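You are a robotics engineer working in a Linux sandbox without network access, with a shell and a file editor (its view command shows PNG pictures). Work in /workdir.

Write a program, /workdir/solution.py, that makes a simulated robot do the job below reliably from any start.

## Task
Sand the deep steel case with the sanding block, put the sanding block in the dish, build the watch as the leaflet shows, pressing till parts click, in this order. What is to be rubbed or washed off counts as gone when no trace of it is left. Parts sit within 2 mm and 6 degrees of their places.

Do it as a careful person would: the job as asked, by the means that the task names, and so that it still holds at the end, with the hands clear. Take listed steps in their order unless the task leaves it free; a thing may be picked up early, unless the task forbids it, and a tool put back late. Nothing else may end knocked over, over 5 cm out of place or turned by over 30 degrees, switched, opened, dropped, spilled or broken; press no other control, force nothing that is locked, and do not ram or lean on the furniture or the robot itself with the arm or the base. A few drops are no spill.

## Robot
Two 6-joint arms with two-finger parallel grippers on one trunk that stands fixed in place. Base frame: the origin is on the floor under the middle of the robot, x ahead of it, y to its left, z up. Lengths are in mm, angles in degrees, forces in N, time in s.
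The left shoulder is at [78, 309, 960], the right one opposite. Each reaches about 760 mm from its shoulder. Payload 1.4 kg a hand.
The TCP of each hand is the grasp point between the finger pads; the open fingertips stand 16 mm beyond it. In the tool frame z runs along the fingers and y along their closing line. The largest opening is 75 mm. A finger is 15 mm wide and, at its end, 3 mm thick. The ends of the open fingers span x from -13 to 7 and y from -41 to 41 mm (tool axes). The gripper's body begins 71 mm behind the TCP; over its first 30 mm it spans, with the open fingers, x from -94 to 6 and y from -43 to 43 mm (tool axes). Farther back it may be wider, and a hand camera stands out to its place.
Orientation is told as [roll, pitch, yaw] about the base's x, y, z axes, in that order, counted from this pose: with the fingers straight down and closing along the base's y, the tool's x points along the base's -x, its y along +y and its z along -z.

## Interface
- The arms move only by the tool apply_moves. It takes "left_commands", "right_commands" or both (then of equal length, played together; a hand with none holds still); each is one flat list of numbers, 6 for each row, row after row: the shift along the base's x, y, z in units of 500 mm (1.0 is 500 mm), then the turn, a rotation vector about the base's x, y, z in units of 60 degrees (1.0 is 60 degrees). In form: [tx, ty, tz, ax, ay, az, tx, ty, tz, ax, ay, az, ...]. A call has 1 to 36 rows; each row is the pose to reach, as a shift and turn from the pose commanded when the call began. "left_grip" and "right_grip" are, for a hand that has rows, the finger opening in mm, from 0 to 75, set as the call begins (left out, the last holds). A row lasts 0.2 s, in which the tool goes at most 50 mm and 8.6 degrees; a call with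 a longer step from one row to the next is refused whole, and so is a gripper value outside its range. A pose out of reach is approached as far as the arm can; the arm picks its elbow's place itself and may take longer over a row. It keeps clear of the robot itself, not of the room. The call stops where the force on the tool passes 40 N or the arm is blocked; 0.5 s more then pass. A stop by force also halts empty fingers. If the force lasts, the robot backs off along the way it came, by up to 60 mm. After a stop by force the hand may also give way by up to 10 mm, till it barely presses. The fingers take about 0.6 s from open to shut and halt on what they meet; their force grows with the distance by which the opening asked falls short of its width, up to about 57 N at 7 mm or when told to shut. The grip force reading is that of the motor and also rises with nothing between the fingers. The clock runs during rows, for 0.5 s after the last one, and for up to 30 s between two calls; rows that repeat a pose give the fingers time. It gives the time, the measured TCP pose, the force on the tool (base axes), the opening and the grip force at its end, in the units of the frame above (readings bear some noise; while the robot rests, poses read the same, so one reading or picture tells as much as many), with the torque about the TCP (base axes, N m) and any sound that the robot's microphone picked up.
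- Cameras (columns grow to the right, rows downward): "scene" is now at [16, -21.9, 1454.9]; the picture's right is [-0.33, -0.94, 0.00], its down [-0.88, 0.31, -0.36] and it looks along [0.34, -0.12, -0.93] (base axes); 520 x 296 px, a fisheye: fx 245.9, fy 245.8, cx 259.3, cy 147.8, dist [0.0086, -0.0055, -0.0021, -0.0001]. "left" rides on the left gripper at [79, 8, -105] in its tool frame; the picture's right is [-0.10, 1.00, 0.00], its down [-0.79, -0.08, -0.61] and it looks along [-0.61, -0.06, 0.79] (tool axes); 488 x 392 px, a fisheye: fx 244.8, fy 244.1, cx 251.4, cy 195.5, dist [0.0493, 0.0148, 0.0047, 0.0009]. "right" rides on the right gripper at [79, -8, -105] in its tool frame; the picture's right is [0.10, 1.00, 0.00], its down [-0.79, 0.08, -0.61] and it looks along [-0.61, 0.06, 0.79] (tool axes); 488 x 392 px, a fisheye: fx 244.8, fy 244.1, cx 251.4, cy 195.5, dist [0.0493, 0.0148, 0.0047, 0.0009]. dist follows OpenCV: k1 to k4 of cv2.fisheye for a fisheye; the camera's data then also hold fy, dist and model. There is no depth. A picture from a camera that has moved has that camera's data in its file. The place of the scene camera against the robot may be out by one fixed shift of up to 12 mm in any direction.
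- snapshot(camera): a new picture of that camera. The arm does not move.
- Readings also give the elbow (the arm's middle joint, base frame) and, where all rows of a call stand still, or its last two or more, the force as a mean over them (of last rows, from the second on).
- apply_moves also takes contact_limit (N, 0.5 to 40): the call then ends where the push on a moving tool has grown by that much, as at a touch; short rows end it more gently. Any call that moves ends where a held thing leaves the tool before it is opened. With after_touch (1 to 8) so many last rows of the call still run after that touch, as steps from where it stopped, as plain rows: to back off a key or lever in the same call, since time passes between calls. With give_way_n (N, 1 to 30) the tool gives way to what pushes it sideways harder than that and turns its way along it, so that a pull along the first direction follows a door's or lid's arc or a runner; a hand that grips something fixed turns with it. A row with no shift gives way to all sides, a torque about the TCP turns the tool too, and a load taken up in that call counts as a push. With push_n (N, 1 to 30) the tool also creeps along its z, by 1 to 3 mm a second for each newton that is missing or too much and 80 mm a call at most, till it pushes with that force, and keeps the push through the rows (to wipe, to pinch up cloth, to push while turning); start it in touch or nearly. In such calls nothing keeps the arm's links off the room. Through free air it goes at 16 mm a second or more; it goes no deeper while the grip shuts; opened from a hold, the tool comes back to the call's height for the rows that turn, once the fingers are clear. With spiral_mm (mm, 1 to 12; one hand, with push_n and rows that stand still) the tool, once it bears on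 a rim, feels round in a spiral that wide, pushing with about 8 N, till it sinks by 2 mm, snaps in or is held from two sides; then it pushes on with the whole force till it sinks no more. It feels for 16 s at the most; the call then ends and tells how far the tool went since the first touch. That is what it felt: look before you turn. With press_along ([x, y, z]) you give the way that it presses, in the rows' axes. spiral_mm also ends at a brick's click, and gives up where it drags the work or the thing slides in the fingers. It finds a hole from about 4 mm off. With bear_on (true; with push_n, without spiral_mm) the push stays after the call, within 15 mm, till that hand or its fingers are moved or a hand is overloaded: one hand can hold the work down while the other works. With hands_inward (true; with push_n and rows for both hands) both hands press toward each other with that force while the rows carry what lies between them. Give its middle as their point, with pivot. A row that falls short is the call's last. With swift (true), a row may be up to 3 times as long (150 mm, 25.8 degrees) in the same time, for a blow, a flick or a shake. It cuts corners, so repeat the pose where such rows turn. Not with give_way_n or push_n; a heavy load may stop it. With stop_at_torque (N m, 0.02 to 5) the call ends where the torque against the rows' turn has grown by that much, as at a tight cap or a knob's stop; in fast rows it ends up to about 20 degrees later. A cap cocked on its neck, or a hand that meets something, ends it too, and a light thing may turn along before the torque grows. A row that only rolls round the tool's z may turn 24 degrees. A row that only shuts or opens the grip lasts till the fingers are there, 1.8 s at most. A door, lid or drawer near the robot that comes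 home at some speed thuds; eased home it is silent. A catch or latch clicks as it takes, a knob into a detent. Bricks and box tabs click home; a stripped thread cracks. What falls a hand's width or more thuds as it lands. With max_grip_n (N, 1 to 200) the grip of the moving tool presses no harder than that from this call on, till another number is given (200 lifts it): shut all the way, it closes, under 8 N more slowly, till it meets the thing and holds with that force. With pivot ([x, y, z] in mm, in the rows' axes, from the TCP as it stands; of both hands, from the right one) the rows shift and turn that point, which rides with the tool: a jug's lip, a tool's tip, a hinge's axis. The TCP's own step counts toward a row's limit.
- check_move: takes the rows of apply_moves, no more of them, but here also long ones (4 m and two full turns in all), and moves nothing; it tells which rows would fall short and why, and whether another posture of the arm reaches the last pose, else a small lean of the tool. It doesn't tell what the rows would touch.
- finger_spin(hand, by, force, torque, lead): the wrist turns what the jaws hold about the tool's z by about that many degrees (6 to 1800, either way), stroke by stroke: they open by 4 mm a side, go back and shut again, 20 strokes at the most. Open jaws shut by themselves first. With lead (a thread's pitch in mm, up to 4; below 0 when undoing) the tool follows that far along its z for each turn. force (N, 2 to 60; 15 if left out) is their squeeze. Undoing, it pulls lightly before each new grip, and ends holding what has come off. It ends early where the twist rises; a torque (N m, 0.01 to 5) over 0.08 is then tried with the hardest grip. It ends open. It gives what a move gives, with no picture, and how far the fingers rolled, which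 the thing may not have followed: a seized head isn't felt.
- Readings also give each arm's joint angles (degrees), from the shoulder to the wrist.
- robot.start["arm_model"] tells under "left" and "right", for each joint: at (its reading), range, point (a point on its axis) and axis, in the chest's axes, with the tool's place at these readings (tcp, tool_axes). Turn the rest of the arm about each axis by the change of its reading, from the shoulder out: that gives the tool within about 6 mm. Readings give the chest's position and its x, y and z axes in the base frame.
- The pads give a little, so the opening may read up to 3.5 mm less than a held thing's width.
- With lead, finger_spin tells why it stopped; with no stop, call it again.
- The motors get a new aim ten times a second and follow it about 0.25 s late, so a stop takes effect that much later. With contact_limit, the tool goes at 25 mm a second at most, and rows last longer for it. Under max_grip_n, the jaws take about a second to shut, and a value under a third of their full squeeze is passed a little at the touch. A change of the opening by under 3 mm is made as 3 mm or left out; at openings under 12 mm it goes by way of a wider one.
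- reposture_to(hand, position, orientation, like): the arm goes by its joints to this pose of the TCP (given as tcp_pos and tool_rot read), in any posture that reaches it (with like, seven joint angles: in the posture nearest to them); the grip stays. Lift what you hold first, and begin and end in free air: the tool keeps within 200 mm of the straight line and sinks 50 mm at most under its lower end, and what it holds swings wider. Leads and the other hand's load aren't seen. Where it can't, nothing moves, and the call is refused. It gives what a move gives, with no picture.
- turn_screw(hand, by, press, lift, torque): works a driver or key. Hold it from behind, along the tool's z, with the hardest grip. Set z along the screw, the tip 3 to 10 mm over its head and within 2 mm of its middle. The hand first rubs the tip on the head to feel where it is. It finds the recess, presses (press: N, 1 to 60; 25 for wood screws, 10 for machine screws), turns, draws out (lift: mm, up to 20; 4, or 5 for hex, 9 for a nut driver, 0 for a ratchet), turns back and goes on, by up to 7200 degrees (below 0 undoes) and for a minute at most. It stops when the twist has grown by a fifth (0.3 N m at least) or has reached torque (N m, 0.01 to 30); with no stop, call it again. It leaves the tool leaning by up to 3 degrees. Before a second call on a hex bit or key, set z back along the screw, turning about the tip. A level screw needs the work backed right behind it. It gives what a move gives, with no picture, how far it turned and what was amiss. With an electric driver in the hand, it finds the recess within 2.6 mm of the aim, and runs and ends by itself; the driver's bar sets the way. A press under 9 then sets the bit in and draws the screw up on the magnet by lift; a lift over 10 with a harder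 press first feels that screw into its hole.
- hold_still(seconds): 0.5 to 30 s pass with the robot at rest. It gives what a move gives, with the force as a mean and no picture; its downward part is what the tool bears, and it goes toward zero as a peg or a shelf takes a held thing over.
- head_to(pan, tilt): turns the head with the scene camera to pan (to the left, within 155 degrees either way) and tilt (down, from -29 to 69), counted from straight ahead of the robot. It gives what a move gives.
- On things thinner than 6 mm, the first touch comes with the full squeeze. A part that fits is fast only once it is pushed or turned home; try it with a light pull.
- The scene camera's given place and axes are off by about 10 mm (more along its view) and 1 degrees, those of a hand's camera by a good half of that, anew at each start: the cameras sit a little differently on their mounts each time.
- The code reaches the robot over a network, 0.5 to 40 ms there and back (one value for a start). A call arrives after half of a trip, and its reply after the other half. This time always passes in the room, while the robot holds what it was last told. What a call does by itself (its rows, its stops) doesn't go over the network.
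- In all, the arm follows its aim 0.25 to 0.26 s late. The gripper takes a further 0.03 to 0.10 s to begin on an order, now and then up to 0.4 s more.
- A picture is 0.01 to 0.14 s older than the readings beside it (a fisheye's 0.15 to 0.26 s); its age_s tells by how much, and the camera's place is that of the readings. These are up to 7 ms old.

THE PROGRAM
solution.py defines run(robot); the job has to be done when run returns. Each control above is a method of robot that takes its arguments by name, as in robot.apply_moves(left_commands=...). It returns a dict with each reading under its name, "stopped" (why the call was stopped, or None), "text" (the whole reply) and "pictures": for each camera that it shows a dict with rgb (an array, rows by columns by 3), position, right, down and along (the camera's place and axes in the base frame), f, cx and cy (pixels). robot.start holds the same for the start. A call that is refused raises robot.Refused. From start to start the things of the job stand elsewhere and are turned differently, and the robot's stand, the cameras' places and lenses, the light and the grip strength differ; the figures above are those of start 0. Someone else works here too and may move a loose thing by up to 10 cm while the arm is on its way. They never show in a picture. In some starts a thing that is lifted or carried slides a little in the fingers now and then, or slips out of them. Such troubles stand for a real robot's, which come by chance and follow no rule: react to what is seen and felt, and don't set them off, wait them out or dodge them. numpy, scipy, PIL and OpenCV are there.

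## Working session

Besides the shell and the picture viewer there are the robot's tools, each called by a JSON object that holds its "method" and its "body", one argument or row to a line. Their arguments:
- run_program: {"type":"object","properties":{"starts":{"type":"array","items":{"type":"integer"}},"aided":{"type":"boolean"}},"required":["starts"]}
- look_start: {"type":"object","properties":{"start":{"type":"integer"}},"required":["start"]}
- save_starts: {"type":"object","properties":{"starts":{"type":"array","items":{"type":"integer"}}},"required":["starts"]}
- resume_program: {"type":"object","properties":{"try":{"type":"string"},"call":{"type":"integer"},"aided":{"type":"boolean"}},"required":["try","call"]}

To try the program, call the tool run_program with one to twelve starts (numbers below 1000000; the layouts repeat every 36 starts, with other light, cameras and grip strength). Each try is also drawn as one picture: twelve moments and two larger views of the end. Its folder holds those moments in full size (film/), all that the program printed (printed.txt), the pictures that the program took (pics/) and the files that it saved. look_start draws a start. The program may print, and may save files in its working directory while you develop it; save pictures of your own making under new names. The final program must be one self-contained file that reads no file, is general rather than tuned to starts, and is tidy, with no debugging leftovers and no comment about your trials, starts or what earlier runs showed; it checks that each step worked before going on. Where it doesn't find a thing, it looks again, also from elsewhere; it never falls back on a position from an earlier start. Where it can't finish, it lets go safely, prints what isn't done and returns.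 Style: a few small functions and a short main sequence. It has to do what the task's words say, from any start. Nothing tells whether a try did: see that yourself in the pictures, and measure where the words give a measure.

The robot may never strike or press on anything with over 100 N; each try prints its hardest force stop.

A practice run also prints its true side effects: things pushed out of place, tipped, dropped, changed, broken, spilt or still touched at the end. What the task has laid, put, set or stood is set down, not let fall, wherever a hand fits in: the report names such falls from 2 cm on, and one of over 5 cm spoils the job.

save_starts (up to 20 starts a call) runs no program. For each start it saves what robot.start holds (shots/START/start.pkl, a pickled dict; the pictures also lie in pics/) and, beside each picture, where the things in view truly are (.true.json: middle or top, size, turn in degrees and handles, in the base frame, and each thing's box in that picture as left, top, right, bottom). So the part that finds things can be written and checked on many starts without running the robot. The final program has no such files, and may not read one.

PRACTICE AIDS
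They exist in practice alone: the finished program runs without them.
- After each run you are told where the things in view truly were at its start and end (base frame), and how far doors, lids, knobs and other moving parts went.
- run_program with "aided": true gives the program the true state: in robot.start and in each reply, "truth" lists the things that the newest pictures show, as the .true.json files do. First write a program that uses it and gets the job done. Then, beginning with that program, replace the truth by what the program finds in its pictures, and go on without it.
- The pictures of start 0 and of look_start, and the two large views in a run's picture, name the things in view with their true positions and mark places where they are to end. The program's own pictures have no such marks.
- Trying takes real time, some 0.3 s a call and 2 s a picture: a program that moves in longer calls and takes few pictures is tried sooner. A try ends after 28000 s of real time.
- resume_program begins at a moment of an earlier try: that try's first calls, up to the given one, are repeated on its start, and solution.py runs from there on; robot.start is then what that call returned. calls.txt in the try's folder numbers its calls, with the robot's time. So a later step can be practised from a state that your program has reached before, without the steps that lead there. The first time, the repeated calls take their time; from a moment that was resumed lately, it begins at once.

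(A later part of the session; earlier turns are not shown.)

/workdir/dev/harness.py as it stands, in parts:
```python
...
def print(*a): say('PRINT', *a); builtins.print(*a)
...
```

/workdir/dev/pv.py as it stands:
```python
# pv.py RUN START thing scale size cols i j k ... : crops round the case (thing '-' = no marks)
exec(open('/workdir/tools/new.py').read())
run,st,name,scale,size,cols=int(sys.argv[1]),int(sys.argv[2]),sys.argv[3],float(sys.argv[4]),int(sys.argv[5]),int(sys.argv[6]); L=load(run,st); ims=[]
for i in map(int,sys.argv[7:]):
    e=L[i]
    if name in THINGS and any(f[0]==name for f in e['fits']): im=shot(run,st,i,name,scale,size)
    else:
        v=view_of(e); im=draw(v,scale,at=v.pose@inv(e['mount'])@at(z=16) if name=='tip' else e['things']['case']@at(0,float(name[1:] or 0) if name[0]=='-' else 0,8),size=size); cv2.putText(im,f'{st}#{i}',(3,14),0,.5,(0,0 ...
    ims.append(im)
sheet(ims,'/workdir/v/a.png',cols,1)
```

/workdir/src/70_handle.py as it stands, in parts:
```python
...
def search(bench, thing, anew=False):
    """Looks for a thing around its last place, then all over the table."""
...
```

```bash
cd /workdir && cat dev/harness.py | cut -c1-260; sed -n '/^ 787.5/,$p' runs/052_start305/log.txt | cut -c1-220 | head -30; grep "route" runs/052_start305/log.txt | cut -c1-170 | head -14
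```

```text
# ================================================================== DEV HARNESS
import resource, pickle, builtins, functools, time, traceback
np.set_printoptions(linewidth=220, suppress=True, formatter={'float': lambda x: f'{x:g}'})
_out = open('log.txt', 'w'); LOG = []; TRUTH = {}; CLOCK = [0]; DEPTH = [0]; BENCH = []; SPY = []; QUIET = [True]; CALLS = [0]
def r1(x): return np.round(x, 1)
def r2(x): return np.round(x, 2)
def say(*a): builtins.print(f'{CLOCK[0]:6.1f}', ' ' * DEPTH[0], *a, file=_out, flush=True)
def print(*a): say('PRINT', *a); builtins.print(*a)
def P(T):
    h = BENCH[0].holder.pose if BENCH else None; p = T[:3, 3] - (0 if T[2, 3] < 300 else (0, 0, TABLE) if h is None else h[:3, 3])
    return f'({p[0]:.1f} {p[1]:.1f} {p[2]:.1f} y{yaw_of(T):.1f} t{min(tilt_of(T),180-tilt_of(T)):.1f})'
def show(x):
    if isinstance(x, Thing): return x.name
    if isinstance(x, Arm): return x.side
    if isinstance(x, View): return f'#{getattr(x,"index","?")}'
    if isinstance(x, np.ndarray): return P(x) if x.shape == (4, 4) else str(r2(x)) if x.size < 8 else '.'
    if isinstance(x, (list, tuple)): return '[' + ' '.join(map(show, x)) + ']' if len(x) < 5 else '.'
    if isinstance(x, (float, np.floating)): return f'{x:.2f}'
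    return str(x) if isinstance(x, (int, str, bool, np.bool_, type(None))) else '.'
def traced(f, name, quiet=False):
    @functools.wraps(f)
    def g(*a, **k):
        if not quiet: say('>', name, *[show(x) for x in a if show(x) != '.'], f'@{CALLS[0]}')
        DEPTH[0] += 1
        try: r = f(*a, **k)
        except Exception as e: DEPTH[0] -= 1; say('!', name, repr(e)); raise
        DEPTH[0] -= 1
        if quiet: say('=', name, *[show(x) for x in a if show(x) != '.'], '->', show(r))
        elif r is not None: say('<', name, show(r))
        return r
    return g
NAMES = {'holder': 'deep steel case', 'case': 'deep steel case', 'parts board': 'watch parts board', 'dial': 'dial movement', 'glass': 'domed watch glass', 'bezel': 'fluted bezel'}
MID = {'glass': 2.6, 'movement ring': 2.25, 'dial': 3.6, 'bezel': 3.5, 'sanding block': 11, 'dish': 7.2, 'parts board': 9.5, 'strap rest': 8.5}
def true_text(name, pose=None):
    t = SPY[0].seen.get(NAMES.get(name, name))
    if not t or 'centre' not in t: return ''
    if pose is None or not HOLDER or BENCH[0].holder.pose is None: return f"T[{t['centre'][0]:.0f} {t['centre'][1]:.0f} {t['foot_top_z'][0]-740:.0f}..{t['foot_top_z'][1]-740:.0f} yaw {t.get('yaw')} tilt {t.get('tilt')}]"
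    mid = carry(pose, {'tail strap': (56.7, 0, 1.8), 'buckle strap': (42.7, 0, 2), 'case': (2.2, 0, 5.9)}.get(name, (0, 0, MID.get(name, 0))))
    rel = np.array(t['centre']) - HOLDER[0]; err = mid - BENCH[0].holder.pose[:3, 3] - rel
    dy = wrap(yaw_of(pose) - t.get('yaw', 0) - {'dial': 90, 'case': 90, 'buckle strap': 180}.get(name, 0))
    if name not in ('dial', 'tail strap', 'buckle strap'): dy = (dy + 90) % 180 - 90
    ytxt = '' if name in ('glass', 'bezel', 'movement ring') else f' {dy:.1f}d'
    return f"T[{rel[0]:.0f} {rel[1]:.0f} {t['foot_top_z'][0]-740:.0f}..{t['foot_top_z'][1]-740:.0f} y{t.get('yaw'):.0f} t{t.get('tilt'):.0f}] E[{err[0]:.1f} {err[1]:.1f} {err[2]:.1f}{ytxt}]"
HOLDER = []
class Spy:
    def __init__(s, robot): s.robot = robot; s.start = robot.start; s.Refused = robot.Refused; s.truth(robot.start); SPY.append(s)
    def truth(s, d):
        s.seen = {t['name']: t for t in d.get('truth') or [] if 'centre' in t or 'top' in t}; TRUTH.update(s.seen)
        c = s.seen.get('deep steel case')
        if c and not HOLDER: HOLDER.append(np.array([round((c['centre'][0] - 22) / 50) * 50 + 19.8, round(c['centre'][1] / 50) * 50, 740]))
    def snapshot(s, **k):
        d = s.robot.snapshot(**k); s.truth(d); CALLS[0] += 1; return d
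    def reposture_to(s, **k):
        CALLS[0] += 1; t = CLOCK[0]
        try: d = s.robot.reposture_to(**k)
        except s.Refused as e: say('   TEXT regain refused', e); raise
        CLOCK[0] = d['clock']; say('   regain', r1(np.subtract(d[k['hand'] + '_tcp_pos'], k['position'])), r1(d['clock'] - t)); return d
    def hold_still(s, **k):
        d = s.robot.hold_still(**k); CLOCK[0] = d['clock']; CALLS[0] += 1
        if 'heard' in d['text']: say('   TEXT', [l for l in d['text'].split('\n') if 'heard' in l])
        return d
    def apply_moves(s, **k):
        if CLOCK[0] > CLOCK_LIMIT: raise RuntimeError('clock limit')
        d = s.robot.apply_moves(**k); CLOCK[0] = d['clock']; s.last = d; CALLS[0] += 1
        extra = [l for l in d['text'].split('\n') if not l.startswith(('left_', 'right_', 'chest', 'head', 'clock', 'left joints', 'right joints', 'stops so far')) and 'joints allow' not in l]
        side = 'left' if 'left_commands' in k else 'right'
        if extra: say('   TEXT', extra, d[side + '_wrist_force'], 'width', d[side + '_grip_width'])
        return d
_look = Arm.look
def look(s, *a, **k):
    v = _look(s, *a, **k); v.index = len(LOG); st = [f.name for f in traceback.extract_stack()]
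    v.entry = dict(pic=v.picture, side=s.side, read=s.read, errors=s.errors, angles=s.angles, mount=s.mount, width=s.width, balance=s.balance, aim=s.aim,
        truth=dict(s.robot.seen), clock=CLOCK[0], tag='/'.join(n for n in st[-14:] if n in TAGS), load=s.load and s.load.name, held=s.held, fits=[], pose=v.pose,
        things={t.name: t.pose for t in BENCH[0].things})
    LOG.append(v.entry); return v
Arm.look = look
_fit = View.fit
def fit(s, thing, guess, *a, **k):
    r = _fit(s, thing, guess, *a, **k); q, pose, _ = r
    if hasattr(s, 'entry'):
        s.entry['fits'].append((thing.name, guess, pose, q, s.pose)); d = inv(guess) @ pose; s.last_fit = (q, d)
    return r
View.fit = fit
_init = Bench.__init__
def init(s, robot): BENCH.append(s); _init(s, robot)
Bench.__init__ = init
def dtext(d): return f'{r1(d[:3,3])}{r1(turn_of(d))}'
_blook = Bench.look
def blook(s, arm):
    e0 = arm.pose; h0 = arm.held; v = _blook(s, arm); F = v.entry['fits']; h = [f for f in F if f[0] == 'holder']
    v.entry.update(pose=v.pose, balance=v.balance)
    if arm.load: F = [f for f in F if f[0] == arm.load.name]
    txt = f'look #{v.index} {arm.side} {P(arm.pose @ at(z=16))} holder {max([f[3] for f in h], default=0):.2f} shift {r1(arm.pose[:3,3]-e0[:3,3])}'
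    if arm.load: txt += f' | load q {F[-1][3]:.2f} d {dtext(inv(h0) @ arm.held)} at {P(arm.load.pose)} {true_text(arm.load.name, arm.load.pose)}'
    say(txt); return v
Bench.look = blook
_bfit = Bench.fit; SCORES = []
def bfit(s, view, thing, guess, *a):
    r = _bfit(s, view, thing, guess, *a); r[1] is None or SCORES.append((r[0], view.last_fit[0] if hasattr(view, 'last_fit') else 0, r[1], view.index)); return r
Bench.fit = bfit
_detect = Bench.detect
def detect(s, views, thing, anywhere=True):
    del SCORES[:]; old = thing.pose; r = _detect(s, views, thing, anywhere); S = sorted(SCORES, key=lambda f: -f[0])
    if S and not anywhere and not any(n in [f.name for f in traceback.extract_stack()] for n in ('take', 'land', 'lay_on_case')) : pass
    elif S and not anywhere and norm(thing.middle - BENCH[0].active.pose[:3, 3]) > 60: pass
    elif S:
        nxt = [f[0] for f in S if apart(f[2], S[0][2]) > 10][:1]
        say(f'  detect {thing.name} {"any" if anywhere else ""} {"ok" if r else "NO"} #{S[0][3]} {S[0][0]:.2f} q {S[0][1]:.2f} next {r2(nxt)} {P(S[0][2])}', true_text(thing.name, S[0][2]))
    else: say(f'  detect {thing.name} nothing')
    return r
Bench.detect = detect
_wc = watch_case
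def watch_case(b, *a):
    v = _wc(b, *a); say('  case', P(b.case.pose), true_text('case', b.case.pose)); return v
_arrive = Arm.arrive
def arrive(s, pose, *a):
    _arrive(s, pose, *a); say('  arrive', r1((s.pose @ at(z=16))[:3, 3] - (pose @ at(z=16))[:3, 3]), 'F', SPY[0].last[s.side + '_wrist_force'])
Arm.arrive = arrive
_route = route
def route(bench, thing, *a):
    t = time.process_time(); arm, hold, goal = _route(bench, thing, *a)
    say(f'route {thing.name} {arm.side} tool {P(thing.pose @ hold)} lean {-np.degrees(np.arcsin(hold[2,0])):.0f} goal {show(goal)} cpu {time.process_time()-t:.1f}'); return arm, hold, goal
TAGS = 'survey search look_at hover take land let_go set_aside fetch press rust_left rub sand_quarter sand clear_dish put_block_away drop_in click_in pinch sweep spin_dial fit_dial fit_cover straighten fit_strap finish'.split()
for _n in TAGS:
    if _n in globals() and _n not in ('look_at', 'hover', 'fetch'): globals()[_n] = traced(globals()[_n], _n)
TAGS += ['settle', 'lay_on_case']
_rl = rust_left
def rust_left(*a):
    m = _rl(*a); b = BENCH[0]; arm = b.holding(b.block); say('RUST', r1(m), 'tip', arm and r1(carry(inv(arm.held), TIP))); return m
_grip = Arm.grip
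def grip(s, w, *a, **k):
    p = s.read; _grip(s, w, *a, **k); say('  grip', r1(w), '->', s.width, 'drift', r1((s.read - p)[:3, 3]))
Arm.grip = grip
_play = Arm.play
def play(s, aims, *a, **k):
    r = _play(s, aims, *a, **k)
    L = traceback.sys._getframe(1).f_locals
    if traceback.sys._getframe(1).f_code.co_name == 'rub' and 'side' in L and aims[0] is not L.get('_') and a[0] != 20:
        rel = inv(L['spot']) @ s.pose @ s.held
        say('stroke', r1(rel[:3, 3]), r1(turn_of(rel))[:2], r1(L['across']), r1(L['drags'][L['side']]), 'end', L['side'], SPY[0].last[s.side + '_wrist_force'])
    return r
Arm.play = play
def tr(tag):
    S = SPY[0].seen; out = []
    for n in ('deep steel case', 'dial movement', 'domed watch glass', 'fluted bezel', 'buckle strap', 'tail strap'):
        t = S.get(n)
        if t and HOLDER and norm((t['centre'] - HOLDER[0])[:2]) < (100 if 'strap' in n else 30):
            c = np.subtract(t['centre'], HOLDER[0]); z = np.subtract(t['foot_top_z'], 740)
            out.append(f"{n.split()[0 if 'strap' in n or 'dial' in n else -1]} {c[0]:.0f},{c[1]:.0f} y{t['yaw']:.0f} t{t['tilt']:.0f} z{z[0]:.0f}..{z[1]:.0f}")
    say('TR', tag, ' | '.join(out))
_press = press
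def press(b, part, *a):
    tr('before'); _press(b, part, *a); b.active.look(); tr(f'after clicks {b.clicks}')
STATES = []; STEP = [0]; _persist = persist
def state_of(b):
    return dict(call=CALLS[0], step=STEP[0], clock=CLOCK[0], holder=HOLDER[:], start=b.start0, bare=np.packbits(b.bare), active=b.active and b.active.side,
        loose=[t.name for t in b.parts], things={t.name: {k: v for k, v in vars(t).items() if k in ('pose', 'fitted')} for t in b.things},
        arms=[{k: (v and v.name if k == 'load' else list(v) if isinstance(v, list) else v) for k, v in vars(a).items() if k not in ('robot', 'chain')} for a in b.arms])
def persist(step, *a, **k):
    if [f.name for f in traceback.extract_stack()].count('persist') > 1 or traceback.extract_stack()[-2].name != 'run': return _persist(step, *a, **k)
    STEP[0] += 1
    if RESUME and STEP[0] < RESUME['step']: return
    if STEP[0] > LAST_STEP: return
    STATES.append(state_of(BENCH[0])); say(f'STEP {STEP[0]} @{CALLS[0]}')
    return _persist(step, *a, **k)
RESUME = None; LAST_STEP = 99; CLOCK_LIMIT = 2600
_init2 = Bench.__init__
def init2(s, robot):
    if not RESUME:
        s.start0 = {k: v for k, v in robot.start.items() if k in ('arm_model', 'chest position')}; return _init2(s, robot)
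    R = RESUME; robot.start = {**robot.start, **R['start'], 'pictures': {'left': 0, 'right': 0}}; s.start0 = R['start']
    f, n = Arm.find_mount, Arm.note; Arm.find_mount = lambda a, p: None; Arm.note = lambda a, r: setattr(a, 'read', None)
    _init2(s, robot); Arm.find_mount, Arm.note = f, n
    T = {t.name: t for t in s.things}; HOLDER[:] = R['holder']; CALLS[0] = R['call']; CLOCK[0] = R['clock']
    for n, d in R['things'].items(): vars(T[n]).update(d)
    for a, d in zip(s.arms, R['arms']): vars(a).update({'clicks': 0, 'lags': [], 'adrift': True, **d}); a.load = a.load and T[a.load]
    s.parts = [T[n] for n in R['loose']]; s.bare = np.unpackbits(R['bare'])[:s.bare.size].reshape(s.bare.shape); s.active = next((a for a in s.arms if a.side == R['active']), None)
Bench.__init__ = init2
_run = run
def run(robot):
    t = time.process_time()
    try: _run(Spy(robot))
    except Exception: say(traceback.format_exc()); builtins.print('CRASH', traceback.format_exc().splitlines()[-1])
    finally:
        say('END cpu', time.process_time() - t)
        say('MAXRSS MB', resource.getrusage(resource.RUSAGE_SELF).ru_maxrss // 1024)
        pickle.dump(LOG, open('log.pkl', 'wb')); pickle.dump(STATES, open('states.pkl', 'wb'))
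 787.5    look #73 right (2.9 2.3 37.6 y30.3 t35.0) holder 0.89 shift [-0.2 0.5 -0]
 789.2      grip 0 -> 39.8 drift [0.1 1.1 -1.4]
 790.5      grip 56 -> 55.6 drift [0.1 0.6 -2.2]
 791.9  ! fit_cover Trouble('the glass did not click')
 791.9  PRINT the glass did not click
 791.9  > fit_cover glass 5 8 @432
 791.9   > take glass 0.00 [] @432
 791.9    route glass left tool (-10.5 -4.2 51.5 y-29.5 t29.8) lean 30 goal 0 cpu 0.1
 818.4      detect glass  NO #74 0.31 q 0.46 next [] (-1.7 1.3 30.9 y0.5 t0.1) T[0 1 33..38 y-174 t0] E[-1.9 0.3 -2.5]
 818.4    look #74 left (-2.5 -7.9 49.2 y-29.5 t29.9) holder 0.92 shift [0.4 0.1 -0.1]
 818.4      detect glass any NO #74 0.44 q 0.60 next [0.31] (49.5 -21.5 -0.2 y0.0 t0.0) T[0 1 33..38 y-174 t0] E[49.3 -22.5 -33.6]
 818.4    > search glass @438
 845.5     look #75 right (-72.5 -8.5 139.0 y59.4 t25.2) holder 0.95 shift [0.4 -1.9 -0.8]
 845.5       detect parts board any ok #75 0.67 q 1.00 next [0.31] (-53.1 190.1 0.8 y123.4 t0.3) T[-52 191 0..19 y-57 t0] E[-1.3 -0.9 1.3 0.4d]
 845.5       detect strap rest any NO #75 0.00 q 0.00 next [] (-121.4 -253.0 2.6 y116.4 t1.2) T[-122 -251 0..17 y-64 t0] E[0.6 -2.1 3.1 0.4d]
 845.5       detect dish any NO #75 0.00 q 0.00 next [] (9.6 -225.0 -1.3 y89.0 t0.7) T[10 -225 0..14 y-90 t0] E[-0.7 0.0 -1.1 -1.0d]
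 845.5       detect glass any ok #75 0.67 q 1.00 next [0.19] (18.0 182.7 9.1 y5.0 t34.0) T[0 1 33..38 y-174 t0] E[19.1 182.5 -24.7]
 845.5   ! take Trouble('no hold on the glass serves')
 845.5  ! fit_cover Trouble('no hold on the glass serves')
 845.5  PRINT no hold on the glass serves
 845.5  > fit_cover glass 5 8 @444
 845.5   > take glass 0.00 [] @444
 845.5   ! take Trouble('no hold on the glass serves')
 845.5  ! fit_cover Trouble('no hold on the glass serves')
 845.5  PRINT no hold on the glass serves
 845.5  > fit_cover glass 5 8 @444
 845.5   > take glass 0.00 [] @444
 845.5   ! take Trouble('no hold on the glass serves')
 845.5  ! fit_cover Trouble('no hold on the glass serves')
 845.5  PRINT no hold on the glass serves
 112.2    route sanding block left tool (-59.9 46.0 25.7 y-55.7 t13.9) lean 14 goal (-162.6 -23.7 0.0 y60.0 t0.0) cpu 0.4
 135.5    route sanding block left tool (-60.7 44.5 26.6 y-55.6 t13.6) lean 14 goal (-162.6 -23.7 0.0 y60.0 t0.0) cpu 0.3
 175.2   route sanding block left tool (-63.7 43.4 41.4 y-55.3 t13.3) lean 14 goal (-162.6 -23.7 0.0 y60.0 t0.0) cpu 0.3
 194.7    route sanding block right tool (-163.7 -24.2 26.5 y59.9 t13.8) lean 14 goal 9 cpu 0.1
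 219.5    route sanding block right tool (-163.0 -27.0 27.7 y59.5 t13.8) lean 14 goal 9 cpu 0.1
 242.5   route sanding block right tool (-164.6 -28.9 43.4 y59.4 t13.3) lean 14 goal 10 cpu 0.0
 271.9    route movement ring left tool (-52.2 239.7 37.2 y-30.0 t29.8) lean 30 goal 0 cpu 0.1
 289.6    route movement ring left tool (-51.4 238.3 35.3 y-30.0 t30.6) lean 30 goal 0 cpu 0.1
 307.1   route movement ring left tool (-52.4 237.7 50.8 y-30.0 t30.1) lean 30 goal 0 cpu 0.0
 360.2     route dial left tool (-8.9 183.9 36.4 y-96.9 t35.0) lean 35 goal 0 cpu 1.7
 368.2     route dial left tool (-10.5 183.6 37.9 y-67.4 t29.9) lean 30 goal 0 cpu 0.1
 376.3     route dial left tool (-14.5 182.1 36.5 y-67.1 t29.7) lean 30 goal 0 cpu 0.1
 404.9    route dial left tool (-17.8 183.6 49.7 y-67.3 t29.2) lean 30 goal 0 cpu 0.0
 444.9    route glass left tool (-97.0 208.3 35.1 y30.0 t8.0) lean 8 goal (-162.6 -3.7 0.0 y-120.0 t0.0) cpu 2.1
```

```bash
cd /workdir && for s in 293 307 322; do echo == $s; sed -n '/STEP 9/,$p' runs/052_start$s/log.txt | grep "TR \|TEXT\|STEP\|  case (\|pinch\|let_go" | sed 's/  */ /g; s/| dial.*| bezel[^|]*//; s/the commanded pose is now the measured one//' | cut -c1-200; done
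```

```text
== 293
 510.3 STEP 9 @283
 518.9 case (0.2 0.2 21.7 y-2.5 t0.0) T[2 0 22..33 y-94 t0] E[0.2 0.1 -0.4 1.5d]
 529.8 TEXT ["left hand out of reach, approached as far as the arm can: row 2 (row 2: the arm would meet the robot's body; short by 8.0 mm and 2.0 degrees)"] [0.9, -1.7, 0.3] width 29.8
 539.9 case (0.2 0.2 21.7 y-2.5 t0.0) T[2 0 22..33 y-94 t0] E[0.2 0.1 -0.4 1.5d]
 662.5 case (0.2 0.2 21.7 y-3.5 t0.0) T[2 0 22..33 y-94 t0] E[0.2 0.1 -0.4 0.5d]
 662.5 > pinch bezel 3.50 @363
 699.3 case (0.2 0.2 21.7 y-0.5 t0.0) T[2 -1 22..33 y-91 t0] E[0.2 1.2 -0.4 0.5d]
 739.4 case (0.2 0.2 21.7 y-0.5 t0.0) T[2 -1 22..33 y-91 t0] E[0.2 1.2 -0.4 0.5d]
 771.5 TEXT ["left hand out of reach, approached as far as the arm can: row 2 (row 2: the arm would meet the robot's body; short by 4.0 mm and 1.0 degrees)"] [-1.9, 5.8, 0.9] width 29.8
 781.9 case (0.2 0.2 21.7 y1.0 t0.0) T[2 -1 22..33 y-91 t0] E[0.2 1.3 -0.4 2.0d]
 793.4 TEXT ["left hand out of reach, approached as far as the arm can: row 3 (row 3: the arm would meet the robot's body; short by 9.0 mm and 2.0 degrees)"] [-0.9, 1.3, 0.5] width 29.7
 803.3 case (0.2 0.2 21.7 y0.5 t0.0) T[2 -1 22..33 y-91 t0] E[0.2 1.2 -0.4 1.5d]
 863.5 > let_go left @473
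 868.7 TR before case 2,-1 y-91 t0 z22..33 | buckle -2,66 y-88 t1 z22..28
 896.3 TEXT ['heard: snap'] [1.0, -1.9, 19.6] width 37.5
 901.5 TR after clicks 1 case 2,0 y-91 t0 z22..33 | buckle -2,66 y-87 t0 z22..26
 901.5 STEP 10 @501
 926.5 case (0.2 0.2 21.7 y-2.0 t0.0) T[2 0 22..33 y-91 t0] E[0.2 0.1 -0.4 -1.0d]
 988.7 > let_go right @551
 994.0 TR before case 2,0 y-91 t0 z22..33 | buckle -2,66 y-87 t0 z22..26 | tail -2,-82 y-91 t0 z23..28
1013.0 TEXT ['heard: snap'] [-1.3, -1.1, 15.2] width 37.7
1017.4 TR after clicks 1 case 2,0 y-91 t0 z22..33 | buckle -2,66 y-87 t0 z22..26 | tail -2,-81 y-91 t0 z22..26
1017.4 STEP 11 @572
1023.1 STEP 12 @575
1023.1 STEP 13 @575
== 307
1207.2 STEP 9 @658
1215.5 case (-0.1 -0.0 21.7 y-0.0 t0.0) T[2 0 22..33 y-91 t0] E[-0.1 -0.0 -0.4 1.0d]
1278.0 > let_go right @706
1283.3 TR before case 2,-1 y-87 t0 z22..33 | buckle 1,66 y-94 t1 z22..28
1326.2 TEXT ['stopped in row 7 (left hand): the arm was blocked (hand on something outside); '] [1.1, 0.0, 0.1] width 38.6
1328.6 TR after clicks 0 case 2,-1 y-90 t0 z22..33 | buckle 2,66 y-93 t1 z22..28
1328.6 TR before case 2,-1 y-90 t0 z22..33 | buckle 2,66 y-93 t1 z22..28
1352.2 TEXT ['heard: snap', 'stopped in row 7 (left hand): the arm was blocked (hand on something outside); '] [1.0, -0.4, -0.4] width 38.6
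1354.6 TR after clicks 1 case 2,-1 y-93 t0 z22..33 | buckle 5,66 y-96 t0 z22..26
1354.6 STEP 10 @751
1383.5 case (-0.2 -0.5 21.7 y-2.0 t0.0) T[2 -1 22..33 y-93 t0] E[-0.2 0.4 -0.4 1.0d]
1429.3 > let_go right @783
1434.7 TR before case 2,-1 y-93 t0 z22..33 | buckle 5,66 y-96 t0 z22..26 | tail -3,-82 y-92 t0 z23..28
1452.4 TEXT ['heard: snap'] [-2.3, -0.7, 10.2] width 37.7
1456.8 TR after clicks 1 case 2,-1 y-93 t0 z22..33 | buckle 5,65 y-96 t0 z22..26 | tail -4,-82 y-92 t0 z22..26
1456.8 STEP 11 @803
1464.4 STEP 12 @806
1464.4 STEP 13 @806
== 322
 516.5 STEP 9 @295
 523.5 case (-0.0 -0.4 21.7 y0.5 t0.0) T[2 0 22..33 y-90 t0] E[-0.0 -0.4 -0.4 0.5d]
 581.2 case (-0.0 -0.4 21.7 y0.5 t0.0) T[2 0 22..33 y-90 t0] E[-0.0 -0.4 -0.4 0.5d]
 642.3 > let_go right @345
 698.1 > let_go right @379
 703.4 TR before case 2,-1 y-91 t0 z22..33 | buckle 0,66 y-89 t1 z22..28
 720.7 TEXT ['heard: snap'] [1.4, 0.8, 8.6] width 37.9
 724.6 TR after clicks 1 case 2,-1 y-91 t0 z22..33 | buckle 0,66 y-90 t0 z22..26
 724.6 STEP 10 @399
 732.7 case (-0.0 -0.7 21.7 y-0.5 t0.0) T[2 -1 22..33 y-91 t0] E[-0.0 0.3 -0.4 0.5d]
 779.3 > let_go right @431
 784.6 TR before case 2,-1 y-90 t0 z22..33 | buckle -1,66 y-89 t0 z22..26 | tail 0,-82 y-90 t0 z23..28
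 804.1 TEXT ['heard: snap'] [-0.2, 0.6, 16.3] width 37.5
 808.7 TR after clicks 1 case 2,-1 y-90 t0 z22..33 | buckle -1,66 y-89 t0 z22..26 | tail 0,-82 y-90 t0 z22..26
 808.7 STEP 11 @452
 814.4 STEP 12 @455
 814.4 STEP 13 @455
```

```bash
cd /workdir && sed -n '/STEP 9/,$p' runs/052_start294/log.txt | grep "TR \|TEXT\|STEP\|  case (\|pinch\|let_go\|PRINT\|route" | sed 's/  */ /g; s/| dial.*| bezel[^|]*//; s/the commanded pose is now the measured one//' | cut -c1-200 | head -60
```

```text
 449.4 STEP 9 @260
 457.3 case (0.3 -0.0 21.7 y1.0 t0.0) T[2 0 22..33 y-90 t0] E[0.3 0.0 -0.4 1.0d]
 457.3 route buckle strap right tool (-180.2 -205.5 33.0 y96.0 t13.5) lean 20 goal (-82.0 0.4 0.0 y-120.0 t0.0) cpu 3.9
 483.4 route buckle strap right tool (-179.6 -208.7 28.5 y97.8 t16.9) lean 20 goal (-82.0 0.4 0.0 y-120.0 t0.0) cpu 3.6
 512.6 PRINT the fingers missed the buckle strap
 537.4 case (0.3 -0.0 21.7 y1.0 t0.0) T[2 0 22..33 y-90 t0] E[0.3 0.0 -0.4 1.0d]
 537.4 route buckle strap left tool (-183.2 -186.1 18.6 y-75.1 t2.1) lean 2 goal 0 cpu 0.2
 544.8 route buckle strap left tool (-184.9 -187.3 20.0 y-74.5 t5.8) lean -6 goal 0 cpu 0.2
 559.6 route buckle strap left tool (-182.5 -194.8 37.6 y-74.5 t5.3) lean -6 goal 0 cpu 0.0
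 581.9 > let_go left @314
 587.0 TR before case 2,0 y-90 t0 z22..33 | buckle 1,67 y-92 t180 z22..26
 614.4 TR after clicks 0 case 2,0 y-90 t0 z22..33 | buckle 1,67 y-93 t180 z22..26
 614.4 TR before case 2,0 y-90 t0 z22..33 | buckle 1,67 y-93 t180 z22..26
 636.7 TR after clicks 0 case 2,0 y-90 t0 z22..33 | buckle 1,67 y-92 t180 z22..26
 642.6 PRINT the buckle strap did not click
 652.1 case (0.2 0.0 21.7 y1.5 t0.0) T[2 0 22..33 y-90 t0] E[0.2 0.1 -0.4 1.5d]
 652.1 route buckle strap left tool (0.5 61.7 40.9 y-93.1 t8.1) lean 8 goal 0 cpu 0.2
 676.6 route buckle strap left tool (0.8 61.4 41.0 y-93.6 t7.9) lean 8 goal 0 cpu 0.2
 688.1 route buckle strap left tool (0.8 61.4 41.0 y-93.6 t7.9) lean 8 goal 0 cpu 0.2
 702.5 route buckle strap left tool (-0.6 68.3 52.5 y-93.4 t7.6) lean 8 goal 0 cpu 0.0
 712.3 > let_go left @396
 717.5 TR before case 1,0 y-89 t0 z22..33 | buckle -4,68 y-87 t180 z22..26
 744.5 TR after clicks 0 case 1,0 y-89 t0 z22..33 | buckle -4,68 y-87 t180 z22..26
 744.5 TR before case 1,0 y-89 t0 z22..33 | buckle -4,68 y-87 t180 z22..26
 766.1 TR after clicks 0 case 1,0 y-89 t0 z22..33 | buckle -4,68 y-87 t180 z22..26
 771.8 PRINT the buckle strap did not click
 781.0 case (-0.9 -0.2 21.7 y2.0 t0.0) T[1 0 22..33 y-89 t0] E[0.1 -0.1 -0.4 1.0d]
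 781.0 route buckle strap left tool (-4.6 62.5 41.0 y-87.3 t8.0) lean 8 goal 0 cpu 0.2
 805.3 route buckle strap left tool (-4.6 62.1 41.0 y-87.7 t8.0) lean 8 goal 0 cpu 0.2
 816.6 route buckle strap left tool (-4.6 62.1 41.0 y-87.7 t8.0) lean 8 goal 0 cpu 0.2
 830.9 route buckle strap left tool (-6.0 68.3 52.8 y-87.7 t7.8) lean 8 goal 0 cpu 0.0
 840.8 > let_go left @478
 845.9 TR before case 1,0 y-87 t0 z22..33 | buckle -4,66 y-88 t180 z22..26
 874.0 TR after clicks 0 case 1,0 y-87 t0 z22..33 | buckle -4,66 y-88 t180 z22..26
 874.0 TR before case 1,0 y-87 t0 z22..33 | buckle -4,66 y-88 t180 z22..26
 896.1 TR after clicks 0 case 1,0 y-86 t0 z22..33 | buckle -4,67 y-89 t180 z22..26
 902.0 PRINT the buckle strap did not click
 911.5 case (-1.2 0.2 21.7 y4.5 t0.0) T[1 0 22..33 y-86 t0] E[-0.2 0.4 -0.4 0.5d]
 911.5 > pinch bezel -4.50 @527
 940.5 case (-1.2 0.2 21.7 y-0.5 t0.0) T[1 0 22..33 y-90 t0] E[-0.2 0.2 -0.4 -0.5d]
 940.5 route buckle strap left tool (-14.8 60.8 38.6 y-89.3 t33.0) lean 8 goal 0 cpu 0.2
 973.5 route buckle strap left tool (-5.7 62.1 43.4 y-91.7 t12.6) lean 8 goal 0 cpu 0.2
 984.6 route buckle strap left tool (-5.7 62.1 43.4 y-91.7 t12.6) lean 8 goal 0 cpu 0.2
 999.0 route buckle strap left tool (-8.7 68.9 54.1 y-92.0 t12.5) lean 8 goal 0 cpu 0.0
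1030.9 > let_go left @597
1036.1 TR before case 2,0 y-84 t0 z22..33 | buckle -3,67 y-90 t180 z22..26
1059.0 TEXT ['stopped in row 1 (left hand): the arm was blocked (hand on something outside); '] [-1.1, 0.4, 5.7] width 38.1
1061.4 TR after clicks 0 case 2,0 y-84 t0 z22..33 | buckle -4,67 y-89 t180 z22..26
1061.4 TR before case 2,0 y-84 t0 z22..33 | buckle -4,67 y-89 t180 z22..26
1078.7 TEXT ['stopped in row 2 (left hand): the force on the tool passed its limit at 42 N (the readings are from after the stop); '] [-1.5, 0.3, 3.9] width 38.1
1081.2 TR after clicks 0 case 2,0 y-84 t0 z22..33 | buckle -6,66 y-87 t180 z22..26
1087.8 PRINT the buckle strap did not click
1097.7 case (-1.1 0.2 21.7 y5.5 t0.0) T[2 0 22..33 y-84 t0] E[-1.1 0.4 -0.4 -0.5d]
1097.7 > pinch bezel -5.50 @647
1127.0 case (-1.1 0.2 21.7 y1.0 t0.0) T[2 1 22..33 y-89 t0] E[-1.1 -0.7 -0.4 0.0d]
1127.0 route buckle strap left tool (-8.5 62.4 43.1 y-90.0 t6.7) lean 2 goal 0 cpu 0.2
1151.9 route buckle strap left tool (-7.1 61.9 43.4 y-90.4 t13.1) lean 8 goal 0 cpu 0.2
1163.2 route buckle strap left tool (-7.1 61.9 43.4 y-90.4 t13.1) lean 8 goal 0 cpu 0.2
1177.8 route buckle strap left tool (-8.2 69.3 52.9 y-90.0 t12.7) lean 8 goal 0 cpu 0.0
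1204.1 > let_go left @711
```

```bash
cd /workdir && sed -n '/STEP 9/,/TR before/p' runs/052_start307/log.txt | tail -22 | sed 's/  */ /g' | cut -c1-220; sed -n '/STEP 9/,/TR before/p' runs/052_start293/log.txt | tail -16 | sed 's/  */ /g' | cut -c1-220; cat src/35_search.py | sed -n '/def turned_to_lugs/,/^def [a-s]/p'
```

```text
1227.8 arrive [0.1 -0.5 0.2] F [-0.8, -0.1, -0.8]
1228.9 detect buckle strap ok #117 0.53 q 0.82 next [] (-114.6 69.3 0.1 y-51.7 t0.5) T[-90 38 0..4 y128 t0] E[1.7 -2.2 -0.3 0.3d]
1228.9 look #117 right (-94.7 44.2 4.7 y-51.9 t19.5) holder 0.95 shift [0.1 -0 0.1]
1232.9 grip 0 -> 19.9 drift [-1.1 -1.3 -0.9]
1235.5 look #118 right (-93.5 35.8 13.4 y-51.8 t19.4) holder 0.92 shift [0 0 0] | load q 0.83 d [-0.1 -0.2 -0.1][0.1 0.3 0.5] at (-113.6 61.2 9.7 y-51.4 t1.0) T[-88 30 9..13 y129 t1] E[0.8 -2.2 0.1 -0.4d]
1235.5 route buckle strap right tool (-96.7 40.1 28.5 y-51.8 t19.4) lean 20 goal 4 cpu 0.0
1235.5 > land right case (0.0 24.0 5.5 y90.0 t14.0) [0.45 1 2.50] @675
1250.0 look #119 right (-3.0 55.1 54.3 y89.7 t24.3) holder 0.78 shift [0.3 1.2 1] | load q 0.80 d [0.1 0.1 -0][0.1 -0.2 -0.3] at (-2.2 22.8 50.1 y89.8 t13.8) T[-3 64 48..58 y-90 t13] E[0.3 1.5 -0.8 -0.2d]
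1255.0 arrive [0.3 -0.7 -0.5] F [1.3, 1.2, 0.1]
1259.8 arrive [-0.2 0.3 -0.4] F [0.7, -0.3, -0.1]
1260.9 look #120 right (-0.6 55.4 30.4 y89.9 t24.4) holder 0.72 shift [0.7 -1.4 -0.3] | load q 0.83 d [-0.1 -0 -0][0.1 -0.1 0.1] at (0.4 23.0 26.2 y90.1 t13.9) T[0 64 24..34 y-90 t14] E[-0.4 1.7 -0.5 0.1d]
1266.0 arrive [0.1 -0.9 -0.4] F [6.9, 3.6, -1.0]
1267.1 look #121 right (-0.7 55.1 30.5 y89.8 t24.3) holder 0.74 shift [0.2 -0.3 -0.4] | load q 0.80 d [-0.2 0.1 0][0.1 0.4 -0.1] at (0.1 22.6 26.4 y89.8 t14.0) T[0 65 24..34 y-90 t14] E[-0.4 0.3 -0.9 -0.2d]
1272.2 arrive [1.3 -0.7 -0.8] F [2.7, 2.1, 0.2]
1276.9 arrive [0.7 -1.1 0.6] F [2.9, 1.7, -0.1]
1278.0 look #122 right (-0.9 55.4 31.8 y89.9 t24.7) holder 0.74 shift [-0.1 -0.5 -0.2] | load q 0.80 d [-0.1 0 0.1][-0 0.3 0.1] at (-0.0 22.8 27.6 y90.0 t14.0) T[0 65 25..35 y-90 t14] E[-0.7 0.5 -0.6 -0.0d]
1278.0 > let_go right @706
1279.7 grip 29 -> 29.3 drift [-2.1 -3 -3.5]
1283.3 detect buckle strap ok #123 0.59 q 0.79 next [] (-1.2 22.8 21.8 y86.5 t0.1) T[1 66 22..28 y-94 t1] E[0.3 -0.6 -1.2 0.5d]
1283.3 look #123 right (-4.1 52.8 51.2 y90.1 t24.3) holder 0.75 shift [-0.3 0.7 0.2]
1283.3 > click_in buckle strap [. .] 38 @711
1283.3 TR before case 2,-1 y-87 t0 z22..33 | dial 0,-1 y-85 t0 z24..31 | glass 0,-1 y-99 t0 z32..37 | bezel 0,-1 y-99 t0 z31..38 | buckle 1,66 y-94 t1 z22..28
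 825.9 route buckle strap left tool (-148.7 -33.3 29.6 y-178.9 t14.1) lean 13 goal 0 cpu 0.0
 825.9 > land left case (0.0 24.0 5.5 y90.0 t0.0) [0.45 1 2.50] @445
 835.0 look #79 left (-2.0 82.8 47.2 y-90.2 t13.1) holder 0.88 shift [0.4 -0.6 0.4] | load q 0.79 d [-0.9 0.1 0.3][-0.3 -0.4 -0.5] at (-2.0 22.6 44.5 y89.6 t0.5) T[-2 64 44..50 y-90 t1] E[0.1 1.3 -0.1 -0.4d]
 840.2 arrive [1.2 0.2 0.1] F [-0.7, 1.1, 0.5]
 845.6 arrive [1.5 -0.1 0.5] F [2.4, -0.5, 0.9]
 850.7 arrive [1.3 -0.7 0.4] F [3.4, -1.6, 0.1]
 851.8 look #80 left (0.3 84.7 29.3 y-88.9 t13.6) holder 0.85 shift [0.9 0.9 -0.5] | load q 0.64 d [0.3 0.1 0.1][0 -0 0] at (1.6 24.7 27.3 y90.9 t0.3) T[1 67 28..32 y-89 t0] E[-0.3 0.4 -0.8 -0.1d]
 857.2 arrive [-0.3 0.4 -0.4] F [-1.2, 1.1, 1.5]
 862.4 arrive [0.8 -0.3 -0.1] F [-1.3, 0.8, -0.2]
 863.5 look #81 left (-0.2 84.2 29.3 y-89.1 t13.8) holder 0.85 shift [0.3 0.3 0.2] | load q 0.68 d [0.2 0.1 0.1][0.1 -0.1 -0.1] at (0.7 24.5 27.6 y90.6 t0.2) T[0 66 28..32 y-89 t0] E[0.1 1.2 -0.5 -0.4d]
 863.5 > let_go left @473
 865.1 grip 29 -> 28.6 drift [0.6 0.9 0.4]
 868.7 detect buckle strap ok #82 0.45 q 0.65 next [] (-0.6 23.7 21.7 y91.6 t0.1) T[-2 66 22..28 y-88 t1] E[0.0 0.4 -1.2 -0.4d]
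 868.7 look #82 left (-2.4 86.0 51.5 y-89.2 t13.5) holder 0.93 shift [-0.2 -0.7 0.6]
 868.7 > click_in buckle strap [. .] 38 @478
 868.7 TR before case 2,-1 y-91 t0 z22..33 | dial -1,0 y-91 t0 z24..31 | glass 0,-1 y-70 t0 z32..37 | bezel 0,-1 y-73 t0 z31..38 | buckle -2,66 y-88 t1 z22..28
def turned_to_lugs(view, case, pose):
    """The case's pose turned to where its lugs show best; this needs a view along them."""
    def contrast(yaw):
        outside, inside = (view.sample(view.project(carry(pose @ at(yaw=yaw), lugs[:, :3] + side * lugs[:, 12:15]))[None])[0]
                           for side in (.6, -.6))
        change = ((inside - outside) * LUG).sum(1)
        return (change / np.sqrt(abs(change) + 4)).sum()

    lugs = view.visible_edges(case, pose, ())[0]
    lugs = lugs[norm(lugs[:, :2], axis=1) > 23] * np.r_[np.ones(14), 0, np.ones(3)]
    if len(lugs) < 10:
        return pose
    yaws = np.arange(-12, 12.1, .5)
    return pose @ at(yaw=yaws[np.argmax(gaussian_filter1d([contrast(yaw) for yaw in yaws], 2))])
```

```bash
cd /workdir && sed -n '/STEP 9/,/PRINT/p' runs/052_start294/log.txt | sed 's/  */ /g' | cut -c1-220
```

```text
 449.4 STEP 9 @260
 449.4 > fit_strap buckle strap @260
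 449.4 > straighten 1.00 @260
 457.3 look #51 left (0.5 -18.2 76.1 y-89.4 t7.7) holder 0.99 shift [0.3 1.5 -0.5]
 457.3 case (0.3 -0.0 21.7 y1.0 t0.0) T[2 0 22..33 y-90 t0] E[0.3 0.0 -0.4 1.0d]
 457.3 > take buckle strap [0 3.5 3.5 7 7] [] @263
 457.3 route buckle strap right tool (-180.2 -205.5 33.0 y96.0 t13.5) lean 20 goal (-82.0 0.4 0.0 y-120.0 t0.0) cpu 3.9
 483.4 look #52 right (-177.3 -202.8 48.8 y96.0 t13.6) holder 0.94 shift [0.2 0.5 0.6]
 483.4 detect buckle strap any ok #52 0.63 q 0.82 next [0.43] (-186.4 -139.8 0.9 y-82.2 t11.9) T[-183 -181 0..17 y96 t10] E[0.9 -0.7 -0.4 1.8d]
 483.4 route buckle strap right tool (-179.6 -208.7 28.5 y97.8 t16.9) lean 20 goal (-82.0 0.4 0.0 y-120.0 t0.0) cpu 3.6
 493.8 arrive [-0.7 0 0.2] F [-0.1, 0.4, -0.7]
 494.9 detect buckle strap NO #53 0.17 q 0.30 next [] (-188.5 -142.8 4.3 y-82.2 t11.6) T[-187 -181 -1..25 y97 t43] E[2.9 -3.8 -1.1 0.8d]
 494.9 look #53 right (-178.0 -204.8 13.9 y97.8 t17.0) holder 0.94 shift [-0 -0.2 0.5]
 499.6 grip 0 -> 3.7 drift [0.3 1 -4.5]
 500.9 grip 30 -> 29.8 drift [-0.8 -0.6 -0.3]
 500.9 > search buckle strap @278
 512.6 look #54 right (-198.2 -176.2 125.6 y0.2 t7.7) holder 0.91 shift [0 0 0]
 512.6 detect parts board any ok #54 0.50 q 0.99 next [] (-60.6 205.2 5.2 y58.0 t0.9) T[-62 204 0..19 y-122 t0] E[1.2 1.1 5.7 0.0d]
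 512.6 detect strap rest any ok #54 0.71 q 0.90 next [0.36] (-94.4 -177.8 0.9 y59.6 t0.3) T[-96 -177 0..17 y-120 t0] E[1.4 -0.8 1.4 -0.4d]
 512.6 detect dish any ok #54 0.51 q 0.91 next [0.47] (16.0 -224.9 -2.5 y89.5 t0.4) T[10 -225 0..14 y-90 t0] E[5.8 0.1 -2.3 -0.5d]
 512.6 detect buckle strap any ok #54 0.58 q 0.63 next [0.41] (-195.1 -141.0 0.0 y-75.1 t0.2) T[-187 -181 0..4 y105 t180] E[2.7 -1.3 0.0 -0.1d]
 512.6 ! take Trouble('the fingers missed the buckle strap')
 512.6 ! fit_strap Trouble('the fingers missed the buckle strap')
 512.6 PRINT the fingers missed the buckle strap
```

```bash
cd /workdir && python3 dev/pv.py 52 294 tip 3 130 3 52 53 54
```

```text
(no output)
```

View /workdir/v/a.png

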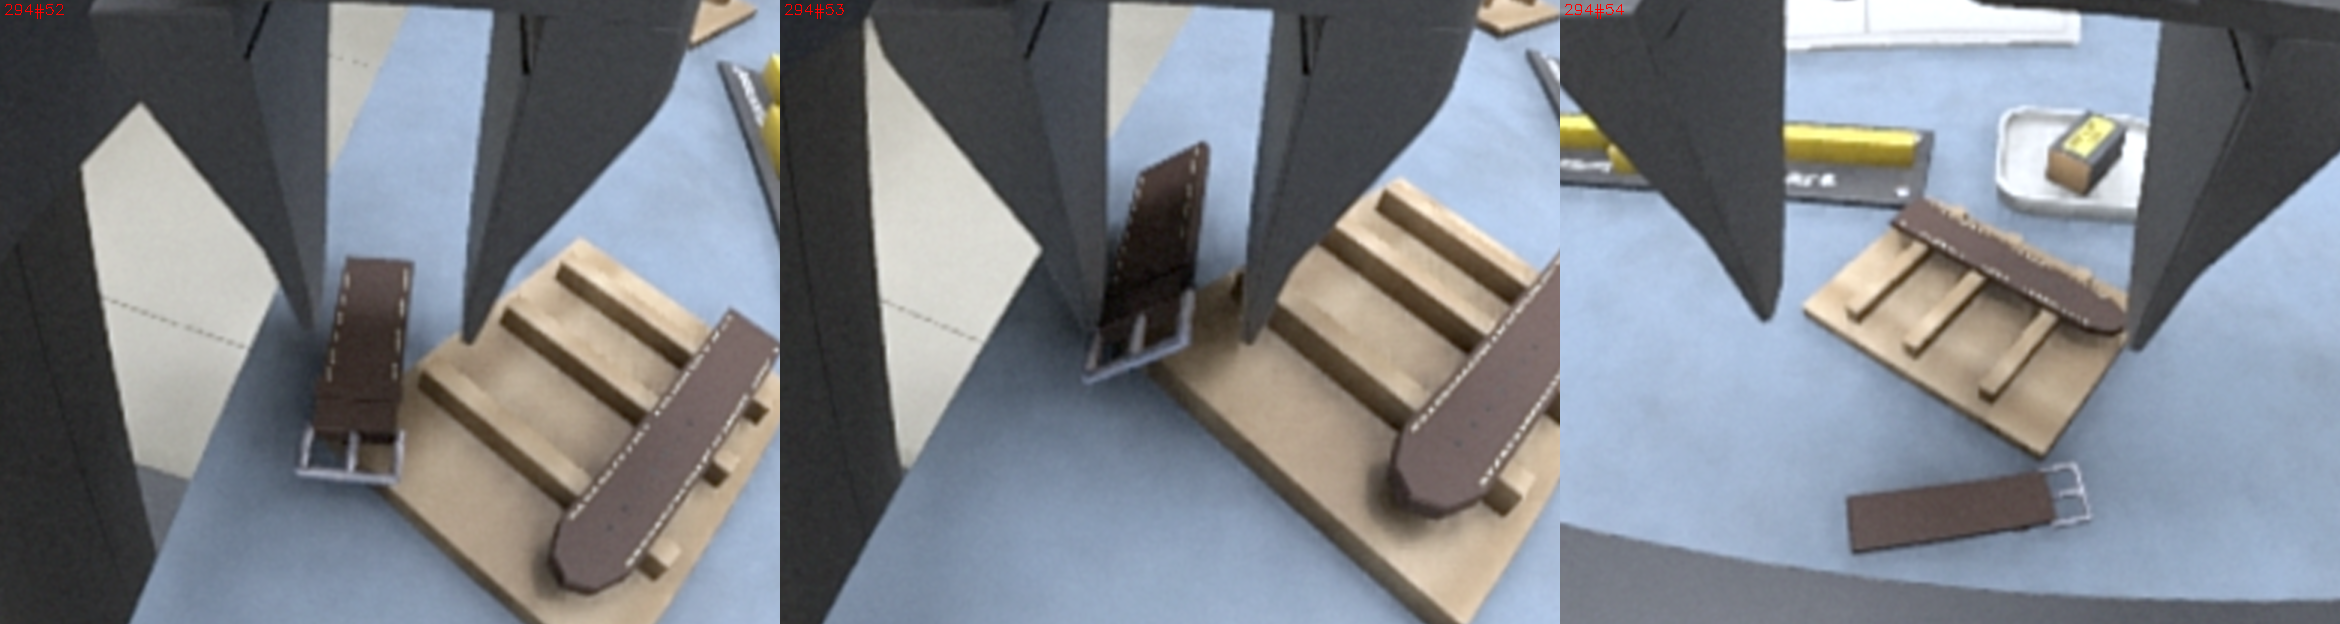

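```bash
cd /workdir && cat > dev/q1.py <<'E'
import re,glob,sys,numpy as np
np.set_printoptions(precision=1,suppress=True,linewidth=200)
for f in sorted(glob.glob(f'runs/{int(sys.argv[1]):03d}_start*/log.txt')):
    out=[];ctx='';side=''
    for l in open(f):
        m=re.search(r'> (take|let_go|pinch|sweep)',l)
        if m: ctx=m[1]
        m=re.search(r'look #\d+ (\w+) ',l)
        if m: side=m[1][0]
        m=re.search(r'arrive (\[.*?\]) F (\[.*\])',l)
        if m: F=eval(m[2])
        m=re.search(r'grip ([\d.]+) -> [\d.]+ drift \[(.*)\]',l)
        if m and ctx=='let_go': out.append(f"{side}[{m[2]}]")
    print(f[14:17],' '.join(out))
E
python3 dev/q1.py 52; grep -n "regain\|TEXT" runs/052_start307/log.txt | cut -c1-150 | tail -22
```

```text
291 r[0.2 0 -1.1] l[0 0.3 -0.1] l[0 -1.6 1.2] l[-0.8 0.9 -2.2] l[-0.9 0.2 -2]
293 r[-1 -0.6 -0.2] l[-0.5 1.3 -0.1] r[0.9 0.8 0.4] l[-0.1 0.7 -0.6] l[-0.4 -0.8 0.6] l[0.6 0.9 0.4] r[0.4 0.9 0.6]
294 r[-0.1 -0.8 -0.4] l[-0.3 0.4 -0.4] l[0.1 -0.6 0.4] l[0.2 0.4 0.1] l[-0.3 -0.4 0.2] l[0.3 0.3 0.1] l[-0.7 0.5 -1.2] l[0.3 -0.2 0.2] l[0.1 0.3 0] l[0.4 0.3 -0.3] l[0.4 0.2 -0.4] l[0.2 0.2 0] l[0.1 0.2 0.1]
305 l[-0.1 -0.4 0.1] r[-0.4 -0.4 -0.5] l[-0.1 0.8 -0.4] l[0.2 -0.5 0.4] l[-0.4 -0.4 0.6] l[-1.1 0.6 -2.2]
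307 r[-0.8 -0.4 -0.5] l[0.9 -2.2 0.7] r[-0.9 -0.5 -0.6] r[-1 0.9 -0.9] l[-0.5 -2.4 0.9] r[-2.7 -1.9 -3.6] r[-3.2 -3.2 -5.6] r[-2.1 -3 -3.5] r[-0.6 -2.3 -1.1]
322 r[-0.9 0.2 -0.1] l[-0.4 -0.5 0.1] r[-1 0.2 -0.9] r[-0.1 0 0] r[-0.2 0.4 -0.3] r[0.3 -0.2 0.8] r[-0.8 -0.2 -0.3] r[-0.2 -0.5 -0.7]
336:1135.6        TEXT ['heard: snap'] [-2.3, -1.1, 15.7] width 7.7
370:1201.3        TEXT ['heard: snap'] [1.2, 1.1, 22.4] width 39.8
410:1326.2        TEXT ['stopped in row 7 (left hand): the arm was blocked (hand on something outside); the commanded pose is now the measured one'] [
414:1331.2        regain [-0.4 0 -1.4] 0.8
420:1352.2        TEXT ['heard: snap', 'stopped in row 7 (left hand): the arm was blocked (hand on something outside); the commanded pose is now the m
426:1370.1       regain [0.2 -0.1 -0.1] 0.7
458:1452.4        TEXT ['heard: snap'] [-2.3, -0.7, 10.2] width 37.7
```

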